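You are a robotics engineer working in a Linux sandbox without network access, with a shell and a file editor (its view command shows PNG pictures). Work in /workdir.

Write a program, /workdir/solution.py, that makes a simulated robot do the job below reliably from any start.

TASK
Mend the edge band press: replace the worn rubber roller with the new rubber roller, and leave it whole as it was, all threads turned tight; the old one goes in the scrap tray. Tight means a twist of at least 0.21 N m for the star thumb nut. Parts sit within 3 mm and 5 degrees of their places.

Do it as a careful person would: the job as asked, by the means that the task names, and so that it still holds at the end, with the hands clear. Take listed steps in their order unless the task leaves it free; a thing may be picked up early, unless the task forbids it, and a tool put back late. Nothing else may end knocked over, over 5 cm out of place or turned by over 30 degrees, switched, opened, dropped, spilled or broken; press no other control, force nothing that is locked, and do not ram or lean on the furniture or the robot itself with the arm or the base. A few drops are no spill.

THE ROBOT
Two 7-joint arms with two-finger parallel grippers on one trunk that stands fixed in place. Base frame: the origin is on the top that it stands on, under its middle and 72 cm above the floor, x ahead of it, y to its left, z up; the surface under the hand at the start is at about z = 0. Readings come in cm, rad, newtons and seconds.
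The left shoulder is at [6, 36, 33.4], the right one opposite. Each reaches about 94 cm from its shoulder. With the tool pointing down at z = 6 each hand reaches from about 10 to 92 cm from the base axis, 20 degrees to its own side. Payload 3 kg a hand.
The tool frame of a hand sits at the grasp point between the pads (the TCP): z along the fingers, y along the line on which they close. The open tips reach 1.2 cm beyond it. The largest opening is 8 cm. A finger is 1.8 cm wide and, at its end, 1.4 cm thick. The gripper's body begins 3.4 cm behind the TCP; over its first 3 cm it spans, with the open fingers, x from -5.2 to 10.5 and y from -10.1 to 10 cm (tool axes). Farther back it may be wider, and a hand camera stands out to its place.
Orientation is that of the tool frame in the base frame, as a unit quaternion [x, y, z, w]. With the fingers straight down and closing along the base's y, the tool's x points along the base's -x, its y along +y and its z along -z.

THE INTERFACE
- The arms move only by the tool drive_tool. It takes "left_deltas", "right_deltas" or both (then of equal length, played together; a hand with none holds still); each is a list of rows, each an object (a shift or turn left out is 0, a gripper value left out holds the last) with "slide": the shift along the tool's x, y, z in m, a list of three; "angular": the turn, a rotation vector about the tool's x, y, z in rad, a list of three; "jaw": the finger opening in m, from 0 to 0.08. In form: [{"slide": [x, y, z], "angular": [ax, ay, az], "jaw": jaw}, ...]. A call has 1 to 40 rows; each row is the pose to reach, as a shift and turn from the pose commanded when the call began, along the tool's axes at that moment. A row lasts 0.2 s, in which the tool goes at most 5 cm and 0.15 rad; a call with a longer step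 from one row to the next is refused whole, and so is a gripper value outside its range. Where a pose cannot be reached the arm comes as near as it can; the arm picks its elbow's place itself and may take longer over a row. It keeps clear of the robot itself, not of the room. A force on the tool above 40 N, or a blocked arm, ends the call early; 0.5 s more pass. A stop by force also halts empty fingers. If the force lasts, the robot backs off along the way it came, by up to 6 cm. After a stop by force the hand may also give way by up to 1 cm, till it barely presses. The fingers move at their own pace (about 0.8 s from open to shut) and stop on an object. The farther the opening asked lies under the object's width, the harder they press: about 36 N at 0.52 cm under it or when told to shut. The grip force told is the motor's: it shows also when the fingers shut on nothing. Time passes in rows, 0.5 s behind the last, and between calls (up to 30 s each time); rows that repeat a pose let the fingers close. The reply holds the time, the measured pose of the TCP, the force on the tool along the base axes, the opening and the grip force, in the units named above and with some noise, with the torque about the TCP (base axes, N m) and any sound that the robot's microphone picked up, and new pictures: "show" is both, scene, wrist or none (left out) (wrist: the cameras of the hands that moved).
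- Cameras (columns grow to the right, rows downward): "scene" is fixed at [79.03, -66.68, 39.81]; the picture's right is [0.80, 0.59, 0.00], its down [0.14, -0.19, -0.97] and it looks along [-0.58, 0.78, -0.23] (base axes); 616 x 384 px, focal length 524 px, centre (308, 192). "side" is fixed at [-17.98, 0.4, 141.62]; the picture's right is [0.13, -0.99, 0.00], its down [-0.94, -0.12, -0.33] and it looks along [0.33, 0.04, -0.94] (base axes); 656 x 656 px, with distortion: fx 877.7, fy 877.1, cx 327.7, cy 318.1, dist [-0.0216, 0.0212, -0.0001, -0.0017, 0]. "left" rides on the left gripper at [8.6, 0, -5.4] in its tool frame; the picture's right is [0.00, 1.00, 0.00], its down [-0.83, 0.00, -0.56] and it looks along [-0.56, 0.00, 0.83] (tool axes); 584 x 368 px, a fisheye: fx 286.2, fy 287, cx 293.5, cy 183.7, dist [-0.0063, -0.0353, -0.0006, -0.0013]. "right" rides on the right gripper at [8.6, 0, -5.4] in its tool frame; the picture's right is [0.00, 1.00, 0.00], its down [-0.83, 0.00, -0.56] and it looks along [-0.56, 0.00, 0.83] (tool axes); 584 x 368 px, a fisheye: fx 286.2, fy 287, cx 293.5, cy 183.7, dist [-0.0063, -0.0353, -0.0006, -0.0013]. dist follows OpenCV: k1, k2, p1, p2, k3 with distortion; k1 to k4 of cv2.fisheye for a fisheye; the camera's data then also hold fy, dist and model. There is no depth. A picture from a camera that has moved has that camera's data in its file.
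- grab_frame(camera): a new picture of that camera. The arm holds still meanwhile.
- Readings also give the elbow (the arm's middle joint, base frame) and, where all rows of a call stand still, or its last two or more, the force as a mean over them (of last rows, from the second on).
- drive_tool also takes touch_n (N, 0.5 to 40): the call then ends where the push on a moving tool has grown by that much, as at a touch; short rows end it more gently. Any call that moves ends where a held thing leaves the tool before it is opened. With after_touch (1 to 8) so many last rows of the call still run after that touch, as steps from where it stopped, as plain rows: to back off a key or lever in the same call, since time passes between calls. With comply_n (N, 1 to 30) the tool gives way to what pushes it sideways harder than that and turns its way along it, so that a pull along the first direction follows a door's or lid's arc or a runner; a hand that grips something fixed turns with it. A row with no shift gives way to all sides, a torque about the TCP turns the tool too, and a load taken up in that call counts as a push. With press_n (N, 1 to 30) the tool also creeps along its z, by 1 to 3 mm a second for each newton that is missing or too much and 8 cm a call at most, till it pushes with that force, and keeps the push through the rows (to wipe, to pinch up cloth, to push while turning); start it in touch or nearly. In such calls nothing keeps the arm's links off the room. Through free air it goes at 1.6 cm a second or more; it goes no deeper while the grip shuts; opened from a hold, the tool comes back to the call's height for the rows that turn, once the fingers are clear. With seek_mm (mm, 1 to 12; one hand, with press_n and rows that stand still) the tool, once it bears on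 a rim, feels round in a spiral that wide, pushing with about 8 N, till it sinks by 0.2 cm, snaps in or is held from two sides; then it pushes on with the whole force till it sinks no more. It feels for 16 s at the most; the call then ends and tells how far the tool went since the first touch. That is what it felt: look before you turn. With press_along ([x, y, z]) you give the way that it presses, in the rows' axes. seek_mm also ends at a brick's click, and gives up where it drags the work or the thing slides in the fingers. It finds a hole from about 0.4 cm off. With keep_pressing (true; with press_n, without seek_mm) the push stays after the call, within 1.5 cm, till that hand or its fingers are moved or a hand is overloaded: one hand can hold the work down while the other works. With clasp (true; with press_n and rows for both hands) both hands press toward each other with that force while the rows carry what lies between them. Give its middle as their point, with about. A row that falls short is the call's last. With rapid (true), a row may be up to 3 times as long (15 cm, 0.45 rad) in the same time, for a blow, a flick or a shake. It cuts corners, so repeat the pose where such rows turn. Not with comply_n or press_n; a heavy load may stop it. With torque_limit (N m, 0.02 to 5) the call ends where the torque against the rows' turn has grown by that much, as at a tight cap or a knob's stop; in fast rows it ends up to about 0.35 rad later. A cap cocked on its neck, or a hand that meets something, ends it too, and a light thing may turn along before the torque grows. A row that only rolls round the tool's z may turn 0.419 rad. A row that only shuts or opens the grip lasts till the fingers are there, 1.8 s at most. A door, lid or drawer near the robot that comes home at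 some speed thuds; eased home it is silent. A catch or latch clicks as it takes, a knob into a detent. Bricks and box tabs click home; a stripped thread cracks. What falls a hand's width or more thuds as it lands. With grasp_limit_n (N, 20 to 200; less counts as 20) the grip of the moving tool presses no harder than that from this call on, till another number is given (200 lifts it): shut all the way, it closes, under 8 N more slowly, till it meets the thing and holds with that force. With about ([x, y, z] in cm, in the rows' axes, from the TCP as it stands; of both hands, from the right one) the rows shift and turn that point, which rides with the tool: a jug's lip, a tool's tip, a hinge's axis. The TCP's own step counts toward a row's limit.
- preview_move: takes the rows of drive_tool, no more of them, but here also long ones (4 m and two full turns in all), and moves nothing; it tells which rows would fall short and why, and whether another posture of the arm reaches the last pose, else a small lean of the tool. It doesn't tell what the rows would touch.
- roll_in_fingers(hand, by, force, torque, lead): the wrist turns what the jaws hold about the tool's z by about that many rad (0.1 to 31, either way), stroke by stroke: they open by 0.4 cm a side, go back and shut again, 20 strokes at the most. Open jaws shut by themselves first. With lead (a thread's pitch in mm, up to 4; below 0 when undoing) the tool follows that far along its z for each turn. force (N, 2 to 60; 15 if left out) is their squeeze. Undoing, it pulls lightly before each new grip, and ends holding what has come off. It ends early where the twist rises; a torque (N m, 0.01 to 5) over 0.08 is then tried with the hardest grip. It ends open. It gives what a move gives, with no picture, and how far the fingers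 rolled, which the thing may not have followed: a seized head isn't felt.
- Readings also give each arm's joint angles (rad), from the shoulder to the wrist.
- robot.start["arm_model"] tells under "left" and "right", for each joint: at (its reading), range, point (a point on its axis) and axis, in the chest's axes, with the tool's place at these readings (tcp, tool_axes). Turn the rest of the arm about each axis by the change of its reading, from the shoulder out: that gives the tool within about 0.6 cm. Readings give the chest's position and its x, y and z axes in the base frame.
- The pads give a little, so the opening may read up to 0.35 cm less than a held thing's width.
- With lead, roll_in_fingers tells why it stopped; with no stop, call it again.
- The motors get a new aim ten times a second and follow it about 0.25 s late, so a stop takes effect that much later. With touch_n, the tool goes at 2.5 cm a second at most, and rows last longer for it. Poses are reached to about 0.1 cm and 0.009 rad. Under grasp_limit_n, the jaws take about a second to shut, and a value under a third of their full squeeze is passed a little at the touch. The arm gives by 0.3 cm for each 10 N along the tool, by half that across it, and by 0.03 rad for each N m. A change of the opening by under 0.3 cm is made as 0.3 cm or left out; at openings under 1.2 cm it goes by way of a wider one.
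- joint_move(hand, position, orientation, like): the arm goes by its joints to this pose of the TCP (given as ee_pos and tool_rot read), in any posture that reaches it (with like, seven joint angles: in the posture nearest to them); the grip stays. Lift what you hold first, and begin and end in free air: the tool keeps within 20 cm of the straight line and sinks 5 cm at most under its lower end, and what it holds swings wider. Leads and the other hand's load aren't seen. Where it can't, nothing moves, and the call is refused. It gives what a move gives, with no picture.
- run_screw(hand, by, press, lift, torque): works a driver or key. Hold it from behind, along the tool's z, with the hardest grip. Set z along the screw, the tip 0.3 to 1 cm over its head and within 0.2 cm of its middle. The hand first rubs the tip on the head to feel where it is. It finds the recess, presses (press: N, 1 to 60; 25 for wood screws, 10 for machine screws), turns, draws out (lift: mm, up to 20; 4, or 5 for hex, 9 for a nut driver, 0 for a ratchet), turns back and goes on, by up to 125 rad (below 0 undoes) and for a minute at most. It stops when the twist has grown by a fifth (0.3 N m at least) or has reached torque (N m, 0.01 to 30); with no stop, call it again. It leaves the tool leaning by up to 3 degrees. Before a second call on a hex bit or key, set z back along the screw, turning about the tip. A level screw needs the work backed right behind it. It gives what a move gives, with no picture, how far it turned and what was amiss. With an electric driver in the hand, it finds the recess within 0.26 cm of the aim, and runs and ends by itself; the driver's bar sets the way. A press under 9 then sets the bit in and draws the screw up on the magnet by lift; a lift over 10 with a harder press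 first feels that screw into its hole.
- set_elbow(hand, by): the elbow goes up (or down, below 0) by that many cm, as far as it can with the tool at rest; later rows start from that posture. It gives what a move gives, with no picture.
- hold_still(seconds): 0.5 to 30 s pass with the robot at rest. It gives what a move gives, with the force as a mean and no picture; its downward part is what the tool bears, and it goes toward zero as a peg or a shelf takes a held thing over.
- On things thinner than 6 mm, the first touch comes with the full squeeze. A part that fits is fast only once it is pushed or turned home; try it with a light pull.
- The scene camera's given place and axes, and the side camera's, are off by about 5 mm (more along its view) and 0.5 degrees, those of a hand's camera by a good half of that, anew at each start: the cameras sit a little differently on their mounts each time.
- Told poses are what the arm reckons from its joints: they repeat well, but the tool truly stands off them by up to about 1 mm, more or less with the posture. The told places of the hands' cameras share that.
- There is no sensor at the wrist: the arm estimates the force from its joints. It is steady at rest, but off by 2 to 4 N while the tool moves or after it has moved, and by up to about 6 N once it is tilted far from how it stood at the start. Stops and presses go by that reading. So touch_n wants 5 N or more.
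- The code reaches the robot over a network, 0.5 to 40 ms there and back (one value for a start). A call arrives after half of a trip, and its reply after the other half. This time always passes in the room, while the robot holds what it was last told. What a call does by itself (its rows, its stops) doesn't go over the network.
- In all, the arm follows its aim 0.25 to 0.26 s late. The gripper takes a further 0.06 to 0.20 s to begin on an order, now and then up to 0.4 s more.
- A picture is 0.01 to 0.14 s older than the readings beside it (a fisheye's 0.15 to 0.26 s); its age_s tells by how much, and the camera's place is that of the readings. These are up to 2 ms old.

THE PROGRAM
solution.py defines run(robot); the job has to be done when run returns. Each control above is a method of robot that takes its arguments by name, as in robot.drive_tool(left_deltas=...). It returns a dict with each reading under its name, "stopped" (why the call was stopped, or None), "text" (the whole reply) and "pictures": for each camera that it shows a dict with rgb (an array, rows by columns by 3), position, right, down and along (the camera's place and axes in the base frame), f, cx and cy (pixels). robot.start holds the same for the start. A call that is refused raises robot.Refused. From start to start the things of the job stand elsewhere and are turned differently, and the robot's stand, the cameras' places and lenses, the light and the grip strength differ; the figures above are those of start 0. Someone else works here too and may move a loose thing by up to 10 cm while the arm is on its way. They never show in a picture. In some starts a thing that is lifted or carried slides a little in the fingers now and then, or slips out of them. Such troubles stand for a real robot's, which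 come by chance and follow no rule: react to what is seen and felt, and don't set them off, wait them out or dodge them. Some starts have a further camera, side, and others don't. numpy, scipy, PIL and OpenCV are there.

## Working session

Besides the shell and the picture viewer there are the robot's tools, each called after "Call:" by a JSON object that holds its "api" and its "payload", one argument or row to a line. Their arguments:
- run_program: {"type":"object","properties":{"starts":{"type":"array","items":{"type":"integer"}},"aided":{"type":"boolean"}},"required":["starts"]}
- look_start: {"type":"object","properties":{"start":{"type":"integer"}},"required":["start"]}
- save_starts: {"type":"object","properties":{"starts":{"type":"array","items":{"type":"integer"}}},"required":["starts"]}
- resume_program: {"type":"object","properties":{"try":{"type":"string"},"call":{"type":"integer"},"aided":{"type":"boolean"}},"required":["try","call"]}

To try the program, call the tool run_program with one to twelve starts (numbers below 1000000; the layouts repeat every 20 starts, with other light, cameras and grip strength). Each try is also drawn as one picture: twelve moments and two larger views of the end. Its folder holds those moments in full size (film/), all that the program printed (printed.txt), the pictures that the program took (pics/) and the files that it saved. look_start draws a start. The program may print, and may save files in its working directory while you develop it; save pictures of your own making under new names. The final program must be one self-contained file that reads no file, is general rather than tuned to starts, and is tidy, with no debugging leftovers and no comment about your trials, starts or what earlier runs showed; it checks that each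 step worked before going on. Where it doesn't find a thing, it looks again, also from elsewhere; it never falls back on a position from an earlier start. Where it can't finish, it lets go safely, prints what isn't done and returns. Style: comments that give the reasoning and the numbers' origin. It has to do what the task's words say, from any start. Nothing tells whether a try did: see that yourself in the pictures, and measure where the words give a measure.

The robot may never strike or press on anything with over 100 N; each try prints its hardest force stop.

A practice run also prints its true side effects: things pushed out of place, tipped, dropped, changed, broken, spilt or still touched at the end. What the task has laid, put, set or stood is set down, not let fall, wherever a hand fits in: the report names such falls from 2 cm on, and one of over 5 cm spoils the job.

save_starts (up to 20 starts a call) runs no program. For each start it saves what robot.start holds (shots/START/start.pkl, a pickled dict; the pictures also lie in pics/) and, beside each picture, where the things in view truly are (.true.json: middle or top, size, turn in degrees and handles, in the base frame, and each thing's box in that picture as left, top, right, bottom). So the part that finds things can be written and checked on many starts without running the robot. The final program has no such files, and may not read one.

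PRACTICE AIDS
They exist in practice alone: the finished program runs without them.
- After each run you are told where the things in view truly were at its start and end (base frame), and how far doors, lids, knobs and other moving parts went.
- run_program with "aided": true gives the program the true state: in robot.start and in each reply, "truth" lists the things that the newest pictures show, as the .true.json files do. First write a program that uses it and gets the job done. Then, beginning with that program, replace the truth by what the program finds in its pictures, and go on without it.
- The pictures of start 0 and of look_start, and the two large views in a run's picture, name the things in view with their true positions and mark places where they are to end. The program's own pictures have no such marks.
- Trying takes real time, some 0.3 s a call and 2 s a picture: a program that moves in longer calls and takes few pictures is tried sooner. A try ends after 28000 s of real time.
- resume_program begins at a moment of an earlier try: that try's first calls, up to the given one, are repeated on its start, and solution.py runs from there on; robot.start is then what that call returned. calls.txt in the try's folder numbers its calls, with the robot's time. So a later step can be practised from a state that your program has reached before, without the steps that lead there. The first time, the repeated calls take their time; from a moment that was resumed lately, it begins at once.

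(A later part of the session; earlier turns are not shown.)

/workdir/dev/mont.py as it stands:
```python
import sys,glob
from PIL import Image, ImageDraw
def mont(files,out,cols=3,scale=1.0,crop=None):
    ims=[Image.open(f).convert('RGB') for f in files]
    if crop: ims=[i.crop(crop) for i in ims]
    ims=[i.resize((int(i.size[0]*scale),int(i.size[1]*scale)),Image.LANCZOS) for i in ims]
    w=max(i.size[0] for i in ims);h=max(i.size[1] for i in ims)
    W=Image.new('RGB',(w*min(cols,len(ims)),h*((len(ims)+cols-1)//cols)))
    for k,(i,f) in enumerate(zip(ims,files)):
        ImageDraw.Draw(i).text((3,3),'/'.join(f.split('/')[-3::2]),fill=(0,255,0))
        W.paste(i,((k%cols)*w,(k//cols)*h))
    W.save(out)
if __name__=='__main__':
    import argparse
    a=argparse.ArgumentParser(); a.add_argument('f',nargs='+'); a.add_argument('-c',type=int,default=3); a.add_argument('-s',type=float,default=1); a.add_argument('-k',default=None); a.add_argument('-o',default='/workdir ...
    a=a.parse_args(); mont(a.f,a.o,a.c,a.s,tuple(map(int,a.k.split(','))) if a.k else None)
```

```bash
cd /workdir; cat > dev/base1.py <<'E'
import numpy as np, math, time, pickle
from scipy.spatial.transform import Rotation as Rot
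LOG=open('log.txt','w')
def log(*a):
    print(*a,file=LOG,flush=True)
def down(yaw, tilt=0.0):
    R0=np.array([[-1,0,0],[0,1,0],[0,0,-1.]])
    return Rot.from_euler('z',yaw,degrees=True).as_matrix()@R0@Rot.from_euler('y',tilt,degrees=True).as_matrix()
class B:
    def __init__(s,robot):
        s.r=robot; s.last=robot.start; s.n=0; s.pics=[]
    def pose(s,h):
        return np.array(s.last[h+'_ee_pos'],float), Rot.from_quat(s.last[h+'_tool_rot']).as_matrix()
    def st(s,h,tag=''):
        r=s.last
        ex={k:v for k,v in r.items() if not k.startswith(('left','right','chest')) and k not in ('text','truth','pictures','time','stopped')}
        log(s.n,tag,r['time'],r[h+'_ee_pos'],'F',r[h+'_force'],'Tz',r[h+'_wrist_torque'][2],'gap',r[h+'_finger_gap'],r[h+'_finger_force'],'q7',r[h+'_joint angles'][6],r['stopped'] or '',ex or '')
    def call(s,name,**k):
        s.n+=1
        s.last=getattr(s.r,name)(**k); return s.last
    def rows(s,h,p,R,step=4.0,ang=0.13,jaw=None,hold=1):
        p0,R0=s.pose(h)
        if R is None: R=R0
        d=R0.T@(np.array(p,float)-p0); rv=Rot.from_matrix(R0.T@R).as_rotvec()
        n=max(1,int(math.ceil(max(np.linalg.norm(d)/step,np.linalg.norm(rv)/ang))))
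        rows=[]
        for i in list(range(1,n+1))+[n]*hold:
            r={'slide':list(map(float,d*i/n/100)),'angular':list(map(float,rv*i/n))}
            if jaw is not None: r['jaw']=jaw/100
            rows.append(r)
        return rows
    def move(s,h,p,R=None,step=4.0,ang=0.13,jaw=None,hold=1,**k):
        rows=s.rows(h,p,R,step,ang,jaw,hold)[:40]
        r=s.call('drive_tool',**{h+'_deltas':rows},**k)
        s.st(h,'to '+str(np.round(p,2)))
        return r
    def roll(s,h,a,pre=[],post=[],**k):
        n=int(math.ceil(abs(a)/0.41))
        rows=pre+[{'angular':[0,0,a*i/n]} for i in range(1,n+1)]
        rows+=[dict(rows[-1],**x) for x in post]
        s.call('drive_tool',**{h+'_deltas':rows},**k); s.st(h,'roll %.2f'%a)
    def toq7(s,h,q):
        s.roll(h,q-s.last[h+'_joint angles'][6])
    def yaw(s,h):
        R=s.pose(h)[1]; return math.degrees(math.atan2(-R[0,1],R[1,1]))
    def jaw(s,h,w,**k):
        r=s.call('drive_tool',**{h+'_deltas':[{'jaw':w/100}]*2},**k)
        s.st(h,'jaw %.1f'%w)
        return r
    def pic(s,c,*names):
        s.n+=1
        r=s.r.grab_frame(camera=c)
        log(s.n,'pic',c,[(t['name'],t['centre'],t['yaw'],t['tilt']) for t in r.get('truth',[]) if 'centre' in t and any(n in t['name'] for n in names)])
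        s.pics.append((s.n,c,r['pictures'][c],s.pose(c) if c in('left','right') else None,r.get('truth')))
        pickle.dump(s.pics,open('pics.pkl','wb'))
        return r
E
cat dev/base1.py > solution.py; cat >> solution.py <<'E'
def run(robot):
    b=B(robot); h='right'
    g=[t['centre'] for t in robot.start['truth'] if t['name']=='finger guard'][0]
    X,Y=g[:2]
    b.move('left',[35,55,38],down(0))
    b.move(h,[X,Y-9.8,30],down(0))
    S=math.radians(300)
    for k,y in enumerate((Y-9.8,Y+9.8)):
        b.move(h,[X,y,19],down(0),jaw=4.2)
        b.toq7(h,1.85)
        b.move(h,[X,y,14.3],down(b.yaw(h)),step=1.5)
        for i in range(8):
            rows=[{'jaw':0.025}]+[{'angular':[0,0,-S*i/13]} for i in range(1,14)]
            if i<7:
                rows+=[dict(rows[-1]),dict(rows[-1],jaw=0.038)]
                rows+=[{'angular':[0,0,-S*i/13]} for i in range(12,-1,-1)]
                rows+=[{'slide':[0,0,-0.00104]}]
            b.call('drive_tool',right_deltas=rows); b.st(h,'stroke')
        b.pic(h,'nut')
        p,R=b.pose(h)
        b.move(h,p+[0,0,1.5],None,step=0.3,touch_n=10)
        b.move(h,p+[0,0,4],None)
        b.toq7(h,-0.5)
        b.move(h,[X+10,Y-22+6*k,19],down(90))
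        b.move(h,[X+10,Y-22+6*k,5],down(90))
        b.move(h,[X+10,Y-22+6*k,3.0],down(90),step=0.3,touch_n=6); b.pic(h,'nut')
        b.jaw(h,4.5)
        b.move(h,[X+10,Y-22+6*k,10],down(90));b.pic(h,'nut')
        b.move(h,[X+10,Y-22+6*k,20],down(0))
    b.move(h,[X,Y,22],down(0)); b.pic(h,'guard')
    b.move(h,[X,Y,18],down(90),jaw=7); b.pic(h,'guard')
    b.move(h,[X,Y,12.9],down(90),step=1.5)
    b.jaw(h,4.0); b.pic(h,'guard')
    b.move(h,[X,Y,15.5],down(90),step=0.5,touch_n=15); b.pic(h,'guard')
    b.move(h,[X+20,Y,16.5],down(90))
    b.move(h,[X+20,Y,4.5],down(90))
    b.move(h,[X+20,Y,2.5],down(90),step=0.3,touch_n=6); b.pic(h,'guard')
    b.jaw(h,7)
    b.move(h,[X+20,Y,12],down(90)); b.pic(h,'guard')
    b.move(h,[X,Y,22],down(0)); b.pic(h,'yoke')
    for k,y in enumerate((Y-9.8,Y+9.8)):
        b.move(h,[X,y,17],down(0),jaw=3.5); b.pic(h,'spacer')
        b.move(h,[X,y,11.6],down(0),step=1.5)
        b.jaw(h,1.3); b.pic(h,'spacer')
        b.move(h,[X,y,16.5],down(0),step=0.5,touch_n=15); b.pic(h,'spacer')
        b.move(h,[X+16,Y-22+6*k,17],down(0))
        b.move(h,[X+16,Y-22+6*k,4.5],down(0))
        b.move(h,[X+16,Y-22+6*k,2.5],down(0),step=0.3,touch_n=6)
        b.jaw(h,3.5)
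        b.move(h,[X+16,Y-22+6*k,9],down(0));b.pic(h,'spacer')
        b.move(h,[X+16,Y-22+6*k,18],down(0))
    b.move(h,[X,Y,20],down(0),jaw=4.5); b.pic(h,'yoke')
    b.move(h,[X,Y,17],down(90)); b.pic(h,'yoke')
    b.move(h,[X,Y,10.7],down(90),step=0.5,touch_n=8)
    b.jaw(h,2.0); b.pic(h,'yoke')
    b.move(h,[X,Y,16],down(90),step=0.5,touch_n=20); b.pic(h,'yoke')
    b.move(h,[X+12,Y+4,16.5],down(90))
    b.move(h,[X+12,Y+4,4.5],down(90))
    b.move(h,[X+12,Y+4,2.5],down(90),step=0.3,touch_n=6); b.pic(h,'yoke')
    b.jaw(h,4.5)
    b.move(h,[X+12,Y+4,12],down(90)); b.pic(h,'yoke')
    b.move(h,[X+12,Y+4,19],down(90))
    b.move(h,[X,Y,19],down(0)); b.pic(h,'collar')
    b.move(h,[X,Y,16],down(50)); b.pic(h,'collar')
    b.move(h,[X,Y,9.5],down(50),step=0.5,touch_n=8); b.pic(h,'collar')
    b.jaw(h,2.0); b.pic(h,'collar')
    b.move(h,[X,Y,16],down(50),step=0.5,touch_n=20); b.pic(h,'collar')
    b.move(h,[X+22,Y-19,16.5],down(50))
    b.move(h,[X+22,Y-19,4.5],down(50))
    b.move(h,[X+22,Y-19,2.5],down(50),step=0.3,touch_n=6)
    b.jaw(h,4.5)
    b.move(h,[X+22,Y-19,9],down(50)); b.pic(h,'collar')
    b.move(h,[X+22,Y-19,19],down(50))
    b.move(h,[X,Y,16],down(50),jaw=5.6); b.pic(h,'worn')
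    b.move(h,[X,Y,7.7],down(50),step=0.5,touch_n=8)
    b.jaw(h,3.5); b.pic(h,'worn')
    b.move(h,[X,Y,18.5],down(50),step=0.5,touch_n=20); b.pic(h,'worn')
    b.move(h,[X+1,Y-32,18.5],down(0)); b.pic(h,'worn')
    b.move(h,[X+1,Y-32,7.5],down(0))
    b.move(h,[X+1,Y-32,5],down(0),step=0.3,touch_n=6)
    b.jaw(h,5.6)
    b.move(h,[X+1,Y-32,18],down(0)); b.pic(h,'worn')
    b.move(h,[X,Y,19],down(0)); b.pic(h,'worn')
    b.move(h,[X,Y,16],down(50)); b.pic(h,'worn')
E
```

```text
(no output)
```

Call:
{"api": "run_program", "payload": {
  "starts": [2],
  "aided": true
}}

```text
start 2: the program ran to its end; ended at 282 s after 146 calls; force stops 0; side effects: none; picture: runs/005_start2/film.png
truly, at the start (base frame, cm): steel roller middle [27.9, 18.0, 6.8], turned -90.0 degrees; steel roller middle [27.9, 8.0, 6.8], turned -90.0 degrees; new rubber roller middle [19.8, -5.6, 3.8], turned -106.0 degrees; brass collar middle [27.9, 13.0, 8.8], turned -90.0 degrees; roller yoke middle [27.9, 13.0, 9.8], turned -90.0 degrees; spacer sleeve middle [27.9, 22.8, 11.1], turned -90.0 degrees; spacer sleeve middle [27.9, 3.2, 11.1], turned -90.0 degrees; finger guard middle [27.9, 13.0, 12.3], turned -90.0 degrees; star thumb nut middle [27.9, 22.8, 13.6], turned -90.0 degrees; star thumb nut middle [27.9, 3.2, 13.6], turned -90.0 degrees; worn rubber roller middle [27.9, 13.0, 6.2], turned -90.0 degrees; scrap top [28.9, -19.0, 2.2], turned -90.0 degrees; hinge leaflet middle [64.4, -9.5, 13.3], turned -90.0 degrees; lid middle [81.0, 11.0, 23.6], turned 70.0 degrees; white spirit bottle middle [81.0, 11.0, 12.2], turned 70.0 degrees; press leaflet middle [64.4, 35.5, 13.3], turned -90.0 degrees
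truly, at the end (base frame, cm): steel roller middle [27.9, 18.0, 6.8], turned -92.0 degrees; steel roller middle [27.9, 8.0, 6.8], turned -90.0 degrees; new rubber roller middle [19.8, -5.6, 3.8], turned -106.0 degrees; brass collar middle [49.9, -6.0, 2.4], turned -94.0 degrees; roller yoke middle [40.1, 17.0, 2.6], turned -90.0 degrees; spacer sleeve middle [43.8, -3.0, 2.7], turned -90.0 degrees; spacer sleeve middle [43.9, -8.9, 2.7], turned -90.0 degrees; finger guard middle [36.9, 13.2, 2.1], turned -90.0 degrees; star thumb nut middle [37.9, -3.0, 2.9], turned -44.0 degrees; star thumb nut middle [37.9, -9.0, 2.9], turned -14.0 degrees; worn rubber roller middle [28.9, -18.9, 4.2], turned -140.0 degrees; scrap top [28.9, -19.0, 2.2], turned -90.0 degrees; press base middle [27.4, 13.0, 7.8], turned -90.0 degrees; press job board middle [36.9, 13.0, 1.9], turned -90.0 degrees; scrap tray middle [28.9, -19.0, 3.6], turned -90.0 degrees; press leaflet middle [64.4, 35.5, 13.3], turned -90.0 degrees
```

```bash
cd /workdir; grep -v stroke runs/005_start2/log.txt | sed -n '5,200p' | cut -c1-230 | grep -E 'pic|jaw|touch|stop|left|slip' | sed "s/star thumb //g; s/spacer sleeve/sp/g" 
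```

```text
14 pic right [('nut', [27.9, 22.8, 13.6], -90.0, 0), ('nut', [27.9, 3.2, 14.3], 150.0, 0)]
20 to [37.9 -9.   3. ] 73.2 [37.92, -9.06, 3.53] F [1.0, -0.8, 0.8] Tz 0.17 gap 3.04 38.8 q7 -0.51 stopped in row 7 (right hand): the force on the tool changed by as much as was asked; the commanded pose now lies on the row's line
21 pic right [('nut', [27.9, 22.8, 13.6], -90.0, 0), ('nut', [37.9, -9.0, 2.9], -14.0, 0)]
22 jaw 4.5 74.4 [37.92, -9.06, 3.52] F [1.2, -0.9, 0.5] Tz 0.17 gap 4.55 0.0 q7 -0.508  
24 pic right [('nut', [27.9, 22.8, 13.6], -90.0, 0), ('nut', [37.9, -9.0, 2.9], -14.0, 0)]
37 pic right [('nut', [27.9, 22.8, 14.3], 145.0, 0), ('nut', [37.9, -9.0, 2.9], -14.0, 0)]
43 to [37.9 -3.   3. ] 148.7 [37.9, -3.01, 3.8] F [0.7, -1.5, 0.7] Tz 0.07 gap 3.04 39.1 q7 -0.077 stopped in row 6 (right hand): the force on the tool changed by as much as was asked; the commanded pose now lies on the row's line
44 pic right [('nut', [37.9, -3.0, 2.9], -44.0, 0), ('nut', [37.9, -9.0, 2.9], -14.0, 0)]
45 jaw 4.5 150.1 [37.9, -3.01, 3.79] F [0.7, -1.7, 0.8] Tz 0.07 gap 4.55 0.1 q7 -0.075  
47 pic right [('nut', [37.9, -3.0, 2.9], -44.0, 0), ('nut', [37.9, -9.0, 2.9], -14.0, 0)]
50 pic right [('finger guard', [27.9, 13.0, 12.3], -90.0, 0)]
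52 pic right [('finger guard', [27.9, 13.0, 12.3], -90.0, 0)]
54 jaw 4.0 162.2 [27.93, 12.96, 12.91] F [0.9, -0.4, 1.6] Tz 0.07 gap 5.15 39.6 q7 -0.744  
55 pic right [('finger guard', [27.9, 13.0, 12.3], -90.0, 0)]
57 pic right [('finger guard', [27.9, 13.1, 14.9], -90.0, 0)]
58 to [47.9 13.  16.5] 165.5 [41.65, 13.04, 16.2] F [0.4, -0.6, 1.2] Tz 0.02 gap 4.03 0.0 q7 -0.946 stopped in row 5 (right hand): the held thing left the tool; the commanded pose is now the measured one {'heard': 'thud', 'stopped
60 to [47.9 13.   2.5] 169.1 [47.91, 13.02, 3.06] F [0.6, -0.4, 2.3] Tz 0.02 gap 4.03 0.0 q7 -1.145 stopped in row 8 (right hand): the force on the tool changed by as much as was asked; the commanded pose now lies on the row's lin
61 pic right [('finger guard', [36.9, 13.2, 2.1], -90.0, 0)]
62 jaw 7.0 170.4 [47.92, 13.02, 3.06] F [0.4, 0.2, 1.7] Tz -0.01 gap 7.05 0.1 q7 -1.145  
64 pic right [('finger guard', [36.9, 13.2, 2.1], -90.0, 0)]
66 pic right [('roller yoke', [27.9, 13.0, 9.8], -90.0, 0)]
68 pic right [('sp', [27.9, 22.8, 11.1], -90.0, 0), ('sp', [27.9, 3.2, 11.1], -90.0, 0)]
70 jaw 1.3 179.7 [27.87, 3.26, 11.65] F [1.0, -0.1, 1.4] Tz 0.06 gap 1.92 39.9 q7 0.51  
71 pic right [('sp', [27.9, 22.8, 11.1], -90.0, 0), ('sp', [27.9, 3.3, 11.1], -90.0, 0)]
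73 pic right [('sp', [27.9, 22.8, 11.1], -90.0, 0), ('sp', [27.9, 3.1, 16.0], -90.0, 1)]
76 to [43.9 -9.   2.5] 187.7 [43.94, -8.93, 3.21] F [0.3, 0.5, 1.1] Tz 0.09 gap 1.92 39.9 q7 -0.08 stopped in row 7 (right hand): the force on the tool changed by as much as was asked; the commanded pose now lies on the row's line
77 jaw 3.5 189.1 [43.94, -8.93, 3.2] F [0.4, 0.5, 0.7] Tz 0.09 gap 3.51 0.0 q7 -0.08  
79 pic right [('sp', [27.9, 22.8, 11.1], -90.0, 0), ('sp', [43.9, -8.9, 2.7], -90.0, 0)]
82 pic right [('sp', [27.9, 22.8, 11.1], -90.0, 0), ('sp', [43.9, -8.9, 2.7], -90.0, 0)]
84 jaw 1.3 198.3 [27.93, 22.77, 11.64] F [0.4, -0.7, 1.3] Tz 0.02 gap 1.92 40.1 q7 0.916  
85 pic right [('sp', [27.8, 22.8, 11.2], -90.0, 0), ('sp', [43.9, -8.9, 2.7], -90.0, 0)]
87 pic right [('sp', [27.8, 22.8, 16.1], -90.0, 1), ('sp', [43.9, -8.9, 2.7], -90.0, 0)]
90 to [43.9 -3.   2.5] 206.8 [43.91, -3.0, 3.14] F [0.6, 0.0, 0.5] Tz 0.17 gap 1.92 39.8 q7 0.159 stopped in row 7 (right hand): the force on the tool changed by as much as was asked; the commanded pose now lies on the row's line,
91 jaw 3.5 207.9 [43.91, -2.99, 3.14] F [0.5, -0.1, 0.3] Tz 0.17 gap 3.51 0.0 q7 0.159  
93 pic right [('sp', [43.8, -3.0, 2.7], -90.0, 0), ('sp', [43.9, -8.9, 2.7], -90.0, 0)]
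96 pic right [('roller yoke', [27.9, 13.0, 9.8], -90.0, 0)]
98 pic right [('roller yoke', [27.9, 13.0, 9.8], -90.0, 0)]
100 jaw 2.0 220.7 [27.93, 12.91, 10.72] F [0.5, -1.1, 1.4] Tz -0.01 gap 2.78 39.9 q7 -0.763  
101 pic right [('roller yoke', [27.9, 13.0, 9.8], -90.0, 0)]
103 pic right [('roller yoke', [27.9, 13.1, 15.1], -90.0, 1)]
106 to [39.9 17.   2.5] 227.6 [39.98, 16.91, 4.23] F [2.8, -0.4, -1.4] Tz 0.18 gap 2.78 40.1 q7 -1.007 stopped in row 3 (right hand): the force on the tool changed by as much as was asked; the commanded pose now lies on the row's 
107 pic right [('roller yoke', [40.0, 17.0, 3.4], -90.0, 1)]
108 jaw 4.5 228.7 [39.99, 16.92, 4.25] F [4.8, -1.5, -0.6] Tz 0.2 gap 4.47 0.0 q7 -1.002  
110 pic right [('roller yoke', [40.1, 17.0, 2.6], -90.0, 15)]
113 pic right [('brass collar', [27.9, 13.0, 8.8], -90.0, 0)]
115 pic right [('brass collar', [27.9, 13.0, 8.8], -90.0, 0)]
117 pic right [('brass collar', [27.9, 13.0, 8.8], -90.0, 0)]
118 jaw 2.0 241.6 [27.9, 12.96, 9.47] F [1.1, -1.8, 1.7] Tz 0.07 gap 2.6 39.7 q7 -0.206  
119 pic right [('brass collar', [27.9, 13.0, 8.8], -93.0, 0)]
121 pic right [('brass collar', [27.9, 13.0, 15.3], -93.0, 1)]
124 to [49.9 -6.   2.5] 250.7 [49.9, -5.94, 3.4] F [1.6, -0.7, 1.6] Tz 0.09 gap 2.6 39.0 q7 -0.871 stopped in row 6 (right hand): the force on the tool changed by as much as was asked; the commanded pose now lies on the row's line
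125 jaw 4.5 251.8 [49.9, -5.94, 3.39] F [1.5, -0.9, 1.6] Tz 0.09 gap 4.5 0.0 q7 -0.871  
127 pic right [('brass collar', [49.9, -6.0, 2.4], -94.0, 0)]
130 pic right [('worn rubber roller', [27.9, 13.0, 6.2], -90.0, 0)]
132 jaw 3.5 262.3 [27.93, 13.03, 7.76] F [0.4, -1.0, 2.1] Tz 0.08 gap 4.29 39.5 q7 -0.234  
133 pic right [('worn rubber roller', [27.9, 13.0, 6.2], -90.0, 0)]
135 pic right [('worn rubber roller', [27.9, 12.9, 16.9], -90.0, 1)]
137 pic right [('worn rubber roller', [28.9, -18.9, 17.1], -140.0, 0)]
139 to [ 28.9 -19.    5. ] 273.9 [29.0, -18.94, 5.73] F [1.0, -0.3, 1.2] Tz 0.06 gap 4.29 39.8 q7 0.045 stopped in row 8 (right hand): the force on the tool changed by as much as was asked; the commanded pose now lies on the row's
140 jaw 5.6 275.2 [29.0, -18.94, 5.72] F [0.7, -0.4, 1.7] Tz 0.06 gap 5.59 0.0 q7 0.044  
142 pic right [('worn rubber roller', [28.9, -18.9, 4.2], -140.0, 0)]
144 pic right [('worn rubber roller', [28.9, -18.9, 4.2], -140.0, 0)]
146 pic right [('worn rubber roller', [28.9, -18.9, 4.2], -140.0, 0)]
```

```bash
cd /workdir; grep -E '^(5[3-9]|15|16|38|39|99|102) ' runs/005_start2/log.txt | cut -c1-420; cat > dev/pk.py <<'E'
import pickle,sys,os
from PIL import Image
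def dump(run):
    P=pickle.load(open(f'{run}/pics.pkl','rb'))
    os.makedirs(f'{run}/n',exist_ok=True)
    for n,c,p,pose,tr in P: Image.fromarray(p['rgb']).save(f'{run}/n/{n}.png')
    return P
if __name__=='__main__': dump(sys.argv[1])
E
python dev/pk.py runs/005_start2; cd runs/005_start2/n; python /workdir/dev/mont.py 50.png 52.png 55.png 66.png 68.png 73.png 96.png 98.png 103.png 113.png 115.png 121.png
```

```text
15 to [27.87  3.26 16.52] 65.3 [27.83, 3.23, 16.49] F [0.1, -0.6, 0.1] Tz 0.05 gap 3.04 38.7 q7 -3.358  
16 to [27.87  3.26 19.02] 66.2 [27.9, 3.22, 19.11] F [0.4, -1.7, 0.6] Tz 0.09 gap 3.04 39.0 q7 -3.417  
38 to [27.89 22.74 16.51] 140.4 [27.89, 22.76, 16.5] F [1.5, 0.0, 0.4] Tz 0.03 gap 3.04 39.2 q7 -3.011  
39 to [27.89 22.74 19.01] 141.3 [27.89, 22.73, 19.01] F [0.2, -0.1, 0.6] Tz -0.08 gap 3.04 39.0 q7 -3.023  
53 to [27.9 13.  12.9] 161.1 [27.93, 12.97, 12.92] F [1.0, -0.5, 1.5] Tz 0.08 gap 7.05 0.0 q7 -0.744  
54 jaw 4.0 162.2 [27.93, 12.96, 12.91] F [0.9, -0.4, 1.6] Tz 0.07 gap 5.15 39.6 q7 -0.744  
55 pic right [('finger guard', [27.9, 13.0, 12.3], -90.0, 0)]
56 to [27.9 13.  15.5] 164.1 [27.9, 13.01, 15.51] F [-0.2, -1.3, -0.5] Tz 0.12 gap 5.15 39.8 q7 -0.698  
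57 pic right [('finger guard', [27.9, 13.1, 14.9], -90.0, 0)]
58 to [47.9 13.  16.5] 165.5 [41.65, 13.04, 16.2] F [0.4, -0.6, 1.2] Tz 0.02 gap 4.03 0.0 q7 -0.946 stopped in row 5 (right hand): the held thing left the tool; the commanded pose is now the measured one {'heard': 'thud', 'stopped in row 5 (right hand)': 'the held thing left the tool; the commanded pose is now the measured one'}
59 to [47.9 13.   4.5] 167.0 [47.93, 12.97, 4.49] F [0.0, -0.1, 1.3] Tz 0.15 gap 4.03 0.0 q7 -1.134  
99 to [27.9 13.  10.7] 218.9 [27.94, 12.92, 10.72] F [0.0, -1.3, 1.0] Tz -0.06 gap 4.52 0.1 q7 -0.764  
102 to [27.9 13.  16. ] 223.7 [27.92, 13.04, 15.98] F [1.0, -1.8, -1.9] Tz -0.01 gap 2.78 40.4 q7 -0.667  
```

View /workdir/pics/t.png

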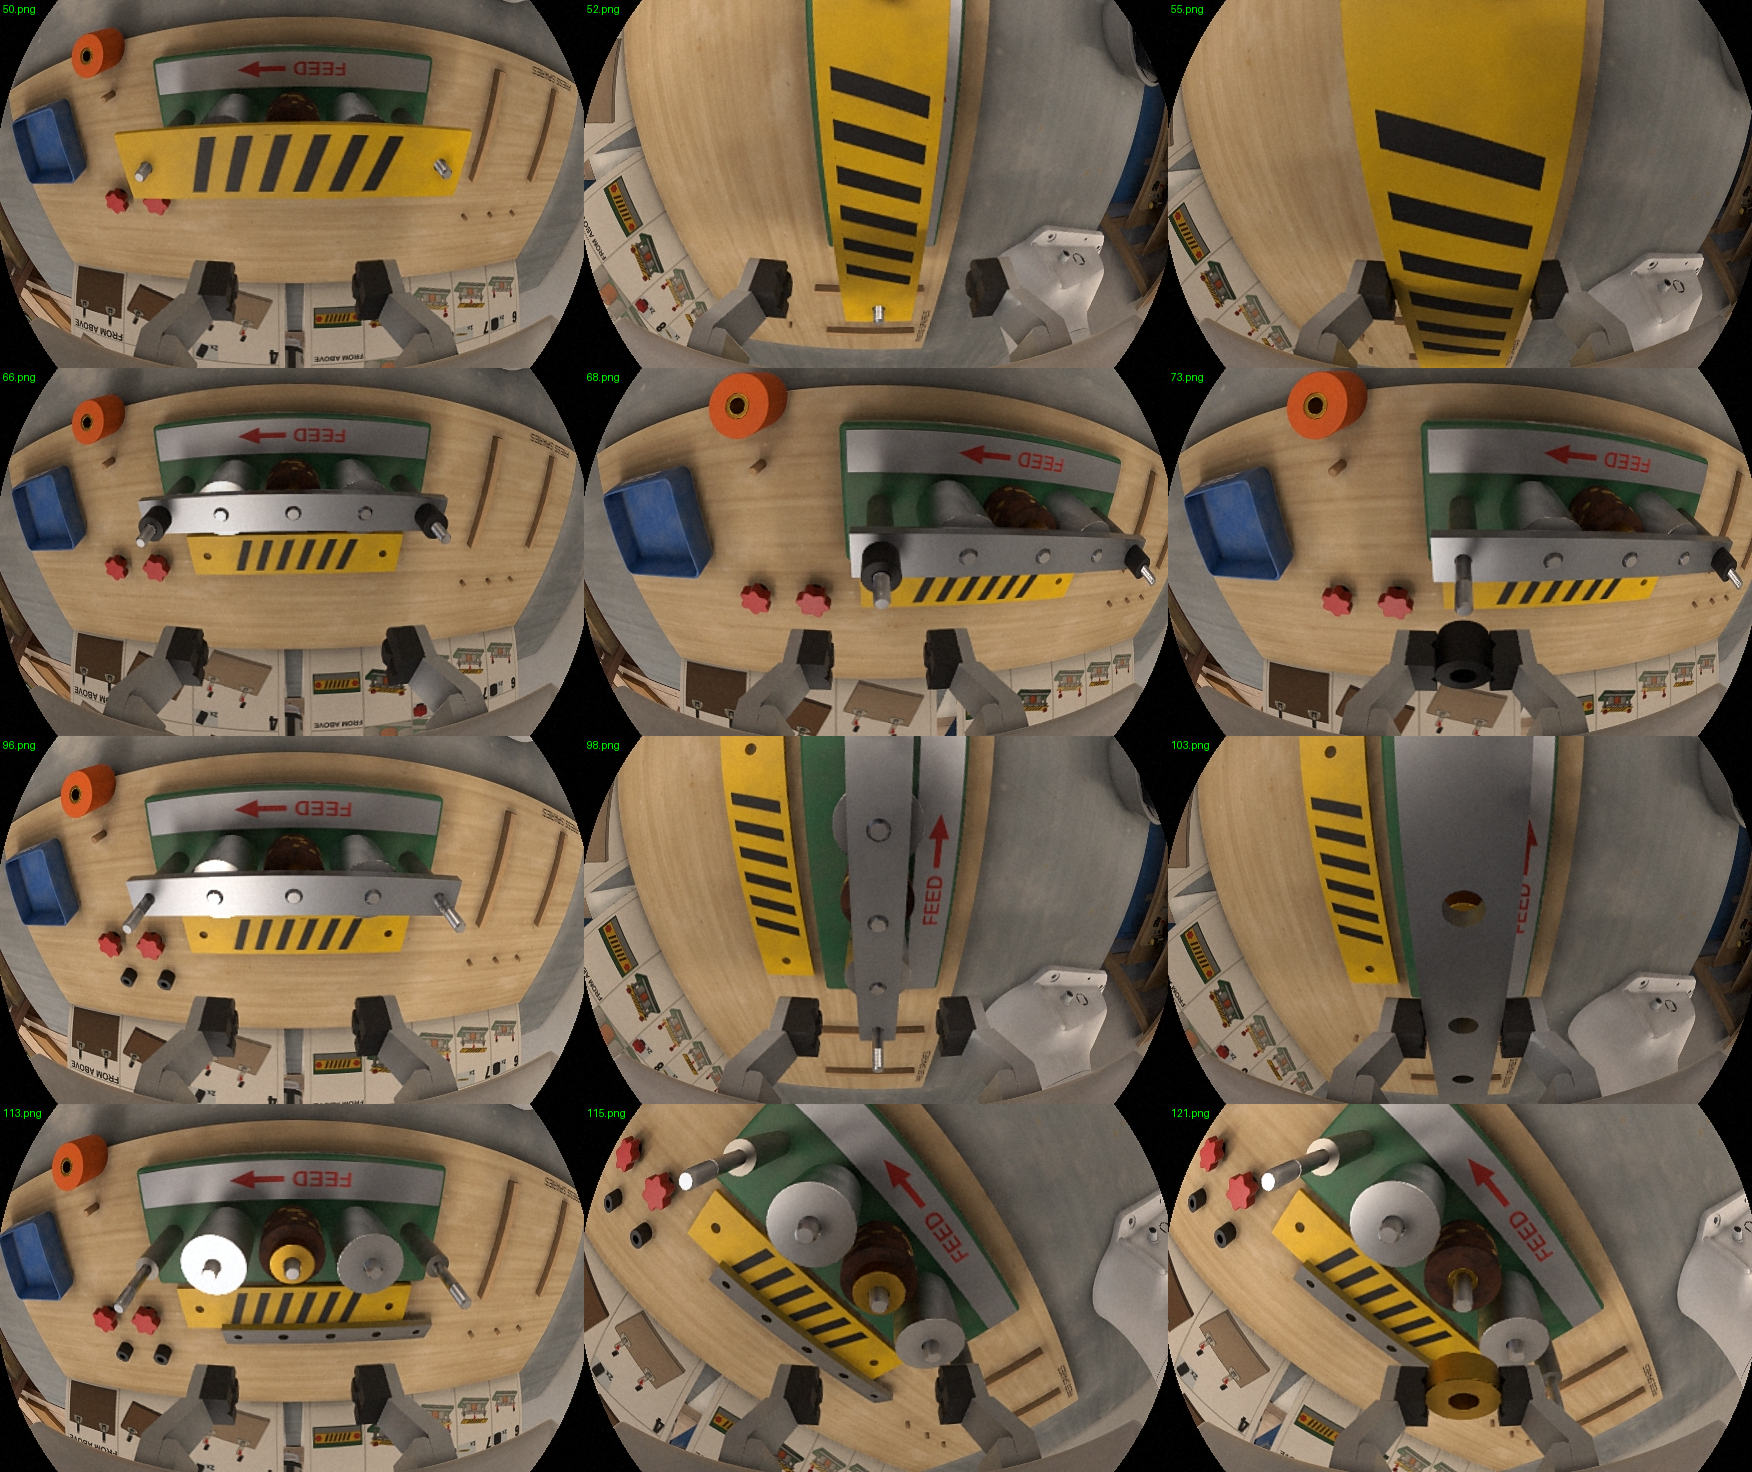

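```bash
cd /workdir; cat dev/base1.py > solution.py; cat >> solution.py <<'E'
S=math.radians(300)
def unscrew(b,h,X,y):
    b.move(h,[X,y,19],down(0),jaw=4.2)
    b.toq7(h,1.85)
    b.move(h,[X,y,14.3],down(b.yaw(h)),step=1.5)
    for i in range(8):
        rows=[{'jaw':0.025}]+[{'angular':[0,0,-S*i/13]} for i in range(1,14)]
        if i<7:
            rows+=[dict(rows[-1]),dict(rows[-1],jaw=0.038)]
            rows+=[{'angular':[0,0,-S*i/13]} for i in range(12,-1,-1)]
            rows+=[{'slide':[0,0,-0.00104]}]
        b.call('drive_tool',right_deltas=rows); b.st(h,'stroke')
    b.pic(h,'nut')
def tol(b,h,name,zup,zdown,offs):
    p,R=b.pose(h)
    b.move(h,[p[0],p[1],zup],R,step=0.5,touch_n=25)
    for dx,dy,da in offs:
        q=p+R@np.array([dx,dy,0]); Q=Rot.from_euler('z',da,degrees=True).as_matrix()@R
        b.move(h,[q[0],q[1],zup],Q); b.move(h,[q[0],q[1],zup],Q)
        b.pic(h,name)
        b.move(h,[q[0],q[1],zdown],Q,step=0.25,touch_n=10)
        log('TOL',name,dx,dy,da,'reached',round(b.pose(h)[0][2]-zdown,2), 'lat',np.round(R.T@(b.pose(h)[0]-p),2)[:2],b.last[h+'_force'])
        b.move(h,[q[0],q[1],zup],Q,step=0.5,touch_n=25)
        if b.last[h+'_finger_force']<5: log('LOST'); return
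    b.pic(h,name)
OFF=[(0,0,0),(0,.1,0),(.1,0,0),(0,-.15,0),(0,.2,0),(-.2,0,0),(0,.3,0)]
YAW=[(0,0,0),(0,0,.6),(0,0,-1.0),(0,.1,0),(.1,0,0),(0,-.15,0),(0,0,1.5),(0,.2,0)]
def park(b,h,x,y,z,jaw,R=None):
    p,_=b.pose(h)
    b.move(h,[p[0],p[1],19],None)
    b.move(h,[x,y,19],R,step=3); b.move(h,[x,y,z+1.5],R); b.move(h,[x,y,z-1],R,step=0.3,touch_n=6); b.jaw(h,jaw); b.move(h,[x,y,19],R)
def run(robot):
    b=B(robot); h='right'
    T=robot.start['truth']
    g=[t['centre'] for t in T if t['name']=='finger guard'][0]
    X,Y=g[:2]
    b.move('left',[35,55,38],down(0))
    b.move(h,[X,Y-9.8,30],down(0))
    if Y<10:
        unscrew(b,h,X,Y-9.8)
        p,R=b.pose(h)
        tol(b,h,'nut',16.2,14.6,OFF[:5] if X<25 else OFF[:1])
        b.move(h,[p[0],p[1],16.2],R)
        b.move(h,[p[0],p[1],14.3],R,step=0.25,touch_n=6); b.pic(h,'nut')
        for i in range(10):
            rows=[{'jaw':0.025}]+[{'angular':[0,0,S*i/13],'slide':[0,0,0.00104*i/13*(X>25 and 0)]} for i in range(1,14)]
            b.call('drive_tool',right_deltas=rows,torque_limit=0.25); b.st(h,'stroke'); b.pic(h,'nut')
            if b.last['stopped']: break
            b.roll(h,-S,pre=[{'jaw':0.038}],post=[{'slide':[0,0,0.00104]}])
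        b.call('hold_still',seconds=1); b.st(h,'still')
        if X<25:
            b.call('roll_in_fingers',hand=h,by=3.0,force=30,lead=1.25,torque=0.35); b.st(h,'rif'); b.pic(h,'nut')
            b.jaw(h,2.5)
        else:
            for i in range(5):
                b.roll(h,0.04); 
                if abs(b.last[h+'_wrist_torque'][2])>0.6: break
            b.pic(h,'nut'); b.jaw(h,3.8); b.jaw(h,2.5)
        for i in range(14):
            b.roll(h,-0.015)
        b.pic(h,'nut')
        return
    for k,y in enumerate((Y-9.8,Y+9.8)):
        unscrew(b,h,X,y)
        p,R=b.pose(h)
        b.move(h,p+[0,0,3],None,step=0.3,touch_n=10)
        b.toq7(h,-0.5)
        park(b,h,X+10,Y-22+6*k,3.6,4.5,down(90))
    b.move(h,[X,Y,18],down(90),jaw=7); b.move(h,[X,Y,12.9],down(90),step=1.5); b.move(h,[X,Y,12.9],down(90))
    b.jaw(h,4.0); tol(b,h,'guard',15.0,13.0,YAW)
    park(b,h,X+20,Y,3.1,7,down(90))
    for k,y in enumerate((Y-9.8,Y+9.8)):
        b.move(h,[X,y,19],down(0),jaw=3.5); b.move(h,[X,y,11.6],down(0),step=1.5); b.move(h,[X,y,11.6],down(0))
        b.jaw(h,1.3); tol(b,h,'spacer',15.7,14.4,OFF if k==0 else [])
        park(b,h,X+16,Y-22+6*k,3.2,3.5,down(0))
    b.move(h,[X,Y,19],down(90),jaw=4.5); b.move(h,[X,Y,10.7],down(90),step=1.5); b.move(h,[X,Y,10.7],down(90))
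    b.jaw(h,2.0); tol(b,h,'yoke',15.6,10.8,YAW)
    park(b,h,X+14,Y+2,3.1,4.0,down(90))
    b.move(h,[X,Y,19],down(50)); b.move(h,[X,Y,9.5],down(50),step=1.5); b.move(h,[X,Y,9.5],down(50))
    b.jaw(h,2.0); tol(b,h,'collar',12.4,10.5,OFF)
    park(b,h,X+22,Y-19,3.4,4.5,down(50))
    b.move(h,[X,Y,19],down(50),jaw=5.6); b.move(h,[X,Y,7.7],down(50),step=1.5); b.move(h,[X,Y,7.7],down(50))
    b.jaw(h,3.5); tol(b,h,'worn',14.6,12.5,OFF)
E
```

```text
(no output)
```

Call:
{"api": "run_program", "payload": {
  "starts": [0,4,5,8],
  "aided": true
}}

```text
start 0: the program ran to its end; ended at 178 s after 86 calls; force stops 0; side effects: bp nut1 is still touched; picture: runs/006_start0/film.png
truly, at the start (base frame, cm): steel roller middle [22.9, 13.0, 6.8], turned -90.0 degrees; steel roller middle [22.9, 3.0, 6.8], turned -90.0 degrees; new rubber roller middle [15.7, -11.3, 3.8], turned 124.0 degrees; brass collar middle [22.9, 8.0, 8.8], turned -90.0 degrees; roller yoke middle [22.9, 8.0, 9.8], turned -90.0 degrees; spacer sleeve middle [22.9, 17.8, 11.1], turned -90.0 degrees; spacer sleeve middle [22.9, -1.8, 11.1], turned -90.0 degrees; finger guard middle [22.9, 8.0, 12.3], turned -90.0 degrees; star thumb nut middle [22.9, 17.8, 13.6], turned -90.0 degrees; star thumb nut middle [22.9, -1.8, 13.6], turned -90.0 degrees; worn rubber roller middle [22.9, 8.0, 6.2], turned -90.0 degrees; scrap top [23.9, -24.0, 2.2], turned -90.0 degrees; lid middle [76.0, 6.0, 23.6], turned 70.0 degrees; press leaflet middle [59.4, 30.5, 13.3], turned -90.0 degrees; hinge leaflet middle [59.4, -14.5, 13.3], turned -90.0 degrees; white spirit bottle middle [76.0, 6.0, 12.2], turned 70.0 degrees
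truly, at the end (base frame, cm): steel roller middle [22.9, 13.0, 6.8], turned -90.0 degrees; steel roller middle [22.9, 3.0, 6.8], turned -90.0 degrees; new rubber roller middle [15.7, -11.3, 3.8], turned 124.0 degrees; brass collar middle [22.9, 8.0, 8.8], turned -90.0 degrees; roller yoke middle [22.9, 8.0, 9.8], turned -90.0 degrees; spacer sleeve middle [22.9, 17.8, 11.1], turned -90.0 degrees; spacer sleeve middle [22.8, -1.8, 11.1], turned -90.0 degrees; finger guard middle [22.9, 8.0, 12.3], turned -90.0 degrees; star thumb nut middle [22.9, 17.8, 13.6], turned -90.0 degrees; star thumb nut middle [22.8, -1.8, 13.6], turned 129.0 degrees; worn rubber roller middle [22.9, 8.0, 6.2], turned -90.0 degrees; scrap top [23.9, -24.0, 2.2], turned -90.0 degrees; press base middle [22.4, 8.0, 7.8], turned -90.0 degrees; press job board middle [31.9, 8.0, 1.9], turned -90.0 degrees; scrap tray middle [23.9, -24.0, 3.6], turned -90.0 degrees; hinge leaflet middle [59.4, -14.5, 13.3], turned -90.0 degrees
truly, parts that move: clamp screw turns from 0 (shut) to 1080 (open) degrees: 0 at the start, 0 to 0 on the way, 0 at the end

start 4: the program ran to its end; ended at 109 s after 56 calls; force stops 0; side effects: bp nut1 is still touched; picture: runs/006_start4/film.png
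truly, at the start (base frame, cm): steel roller middle [27.9, 13.0, 6.8], turned -90.0 degrees; steel roller middle [27.9, 3.0, 6.8], turned -90.0 degrees; new rubber roller middle [32.5, -12.5, 3.8], turned -171.0 degrees; brass collar middle [27.9, 8.0, 8.8], turned -90.0 degrees; roller yoke middle [27.9, 8.0, 9.8], turned -90.0 degrees; finger guard middle [27.9, 8.0, 12.3], turned -90.0 degrees; star thumb nut middle [27.9, 17.8, 13.6], turned -90.0 degrees; star thumb nut middle [27.9, -1.8, 13.6], turned -90.0 degrees; worn rubber roller middle [27.9, 8.0, 6.2], turned -90.0 degrees; scrap top [28.9, -24.0, 2.2], turned -90.0 degrees; press leaflet middle [64.4, 30.5, 13.3], turned -90.0 degrees; hinge leaflet middle [64.4, -14.5, 13.3], turned -90.0 degrees; lid middle [81.0, 6.0, 23.6], turned 70.0 degrees; white spirit bottle middle [81.0, 6.0, 12.2], turned 70.0 degrees; press job board middle [36.9, 8.0, 1.9], turned -90.0 degrees
truly, at the end (base frame, cm): steel roller middle [27.9, 13.0, 6.8], turned -90.0 degrees; steel roller middle [27.9, 3.0, 6.8], turned -90.0 degrees; new rubber roller middle [32.5, -12.5, 3.8], turned -171.0 degrees; brass collar middle [27.9, 8.0, 8.8], turned -90.0 degrees; roller yoke middle [27.9, 8.0, 9.8], turned -90.0 degrees; finger guard middle [27.9, 8.0, 12.3], turned -90.0 degrees; star thumb nut middle [27.9, 17.8, 13.6], turned -90.0 degrees; star thumb nut middle [27.9, -1.8, 14.0], turned 66.0 degrees; worn rubber roller middle [27.9, 8.0, 6.2], turned -90.0 degrees; scrap top [28.9, -24.0, 2.2], turned -90.0 degrees; press base middle [27.4, 8.0, 7.8], turned -90.0 degrees; press job board middle [36.9, 8.0, 1.9], turned -90.0 degrees; scrap tray middle [28.9, -24.0, 3.6], turned -90.0 degrees; hinge leaflet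 middle [64.4, -14.5, 13.3], turned -90.0 degrees

start 5: the program ran to its end; ended at 458 s after 293 calls; force stops 0; side effects: bp worn is still touched; picture: runs/006_start5/film.png
truly, at the start (base frame, cm): steel roller middle [27.9, 18.0, 6.8], turned -90.0 degrees; steel roller middle [27.9, 8.0, 6.8], turned -90.0 degrees; new rubber roller middle [20.7, -8.2, 3.8], turned -132.0 degrees; brass collar middle [27.9, 13.0, 8.8], turned -90.0 degrees; roller yoke middle [27.9, 13.0, 9.8], turned -90.0 degrees; spacer sleeve middle [27.9, 22.8, 11.1], turned -90.0 degrees; spacer sleeve middle [27.9, 3.2, 11.1], turned -90.0 degrees; finger guard middle [27.9, 13.0, 12.3], turned -90.0 degrees; star thumb nut middle [27.9, 22.8, 13.6], turned -90.0 degrees; star thumb nut middle [27.9, 3.2, 13.6], turned -90.0 degrees; worn rubber roller middle [27.9, 13.0, 6.2], turned -90.0 degrees; scrap top [28.9, -19.0, 2.2], turned -90.0 degrees; hinge leaflet middle [64.4, -9.5, 13.3], turned -90.0 degrees; press leaflet middle [64.4, 35.5, 13.3], turned -90.0 degrees; lid middle [81.0, 11.0, 23.6], turned 70.0 degrees; scrap tray middle [28.9, -19.0, 3.6], turned -90.0 degrees
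truly, at the end (base frame, cm): steel roller middle [27.9, 18.0, 6.8], turned -90.0 degrees; steel roller middle [27.9, 8.0, 6.8], turned -90.0 degrees; new rubber roller middle [20.7, -8.2, 3.8], turned -132.0 degrees; brass collar middle [49.9, -6.0, 2.4], turned -92.0 degrees; roller yoke middle [42.0, 15.0, 2.2], turned -90.0 degrees; spacer sleeve middle [43.9, -2.9, 2.7], turned -90.0 degrees; spacer sleeve middle [43.9, -8.9, 2.7], turned -90.0 degrees; finger guard middle [48.1, 13.0, 2.1], turned -90.0 degrees; star thumb nut middle [37.9, -2.9, 2.9], turned -37.0 degrees; star thumb nut middle [37.9, -9.0, 2.9], turned -13.0 degrees; worn rubber roller middle [27.7, 13.2, 13.1], turned -90.0 degrees; scrap top [28.9, -19.0, 2.2], turned -90.0 degrees; press base middle [27.4, 13.0, 7.8], turned -90.0 degrees; press job board middle [36.9, 13.0, 1.9], turned -90.0 degrees; scrap tray middle [28.9, -19.0, 3.6], turned -90.0 degrees; press leaflet middle [64.4, 35.5, 13.3], turned -90.0 degrees

start 8: the program ran to its end; ended at 388 s after 231 calls; force stops 5, the hardest at 60 N; side effects: none; picture: runs/006_start8/film.png
truly, at the start (base frame, cm): steel roller middle [27.9, 18.0, 6.8], turned -90.0 degrees; steel roller middle [27.9, 8.0, 6.8], turned -90.0 degrees; new rubber roller middle [26.1, -8.3, 3.8], turned -45.0 degrees; brass collar middle [27.9, 13.0, 8.8], turned -90.0 degrees; roller yoke middle [27.9, 13.0, 9.8], turned -90.0 degrees; spacer sleeve middle [27.9, 22.8, 11.1], turned -90.0 degrees; spacer sleeve middle [27.9, 3.2, 11.1], turned -90.0 degrees; finger guard middle [27.9, 13.0, 12.3], turned -90.0 degrees; star thumb nut middle [27.9, 22.8, 13.6], turned -90.0 degrees; star thumb nut middle [27.9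, 3.2, 13.6], turned -90.0 degrees; worn rubber roller middle [27.9, 13.0, 6.2], turned -90.0 degrees; scrap top [28.9, -19.0, 2.2], turned -90.0 degrees; press leaflet middle [64.4, 35.5, 13.3], turned -90.0 degrees; hinge leaflet middle [64.4, -9.5, 13.3], turned -90.0 degrees; lid middle [81.0, 11.0, 23.6], turned 70.0 degrees; press job board middle [36.9, 13.0, 1.9], turned -90.0 degrees
truly, at the end (base frame, cm): steel roller middle [27.9, 18.0, 6.8], turned -90.0 degrees; steel roller middle [27.9, 8.0, 6.8], turned -90.0 degrees; new rubber roller middle [26.1, -8.3, 3.8], turned -45.0 degrees; brass collar middle [27.9, 13.0, 8.8], turned -90.0 degrees; roller yoke middle [30.3, 13.5, 9.9], turned -76.0 degrees; spacer sleeve middle [43.9, -3.0, 2.7], turned -90.0 degrees; spacer sleeve middle [43.9, -8.9, 2.7], turned -90.0 degrees; finger guard middle [48.0, 13.0, 2.1], turned -90.0 degrees; star thumb nut middle [38.0, -3.0, 2.9], turned -38.0 degrees; star thumb nut middle [38.0, -9.0, 2.9], turned -14.0 degrees; worn rubber roller middle [27.9, 13.0, 6.2], turned -90.0 degrees; scrap top [28.9, -19.0, 2.2], turned -90.0 degrees; press base middle [27.4, 13.0, 7.8], turned -90.0 degrees; press job board middle [36.9, 13.0, 1.9], turned -90.0 degrees; scrap tray middle [28.9, -19.0, 3.6], turned -90.0 degrees; press leaflet middle [64.4, 35.5, 13.3], turned -90.0 degrees
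```

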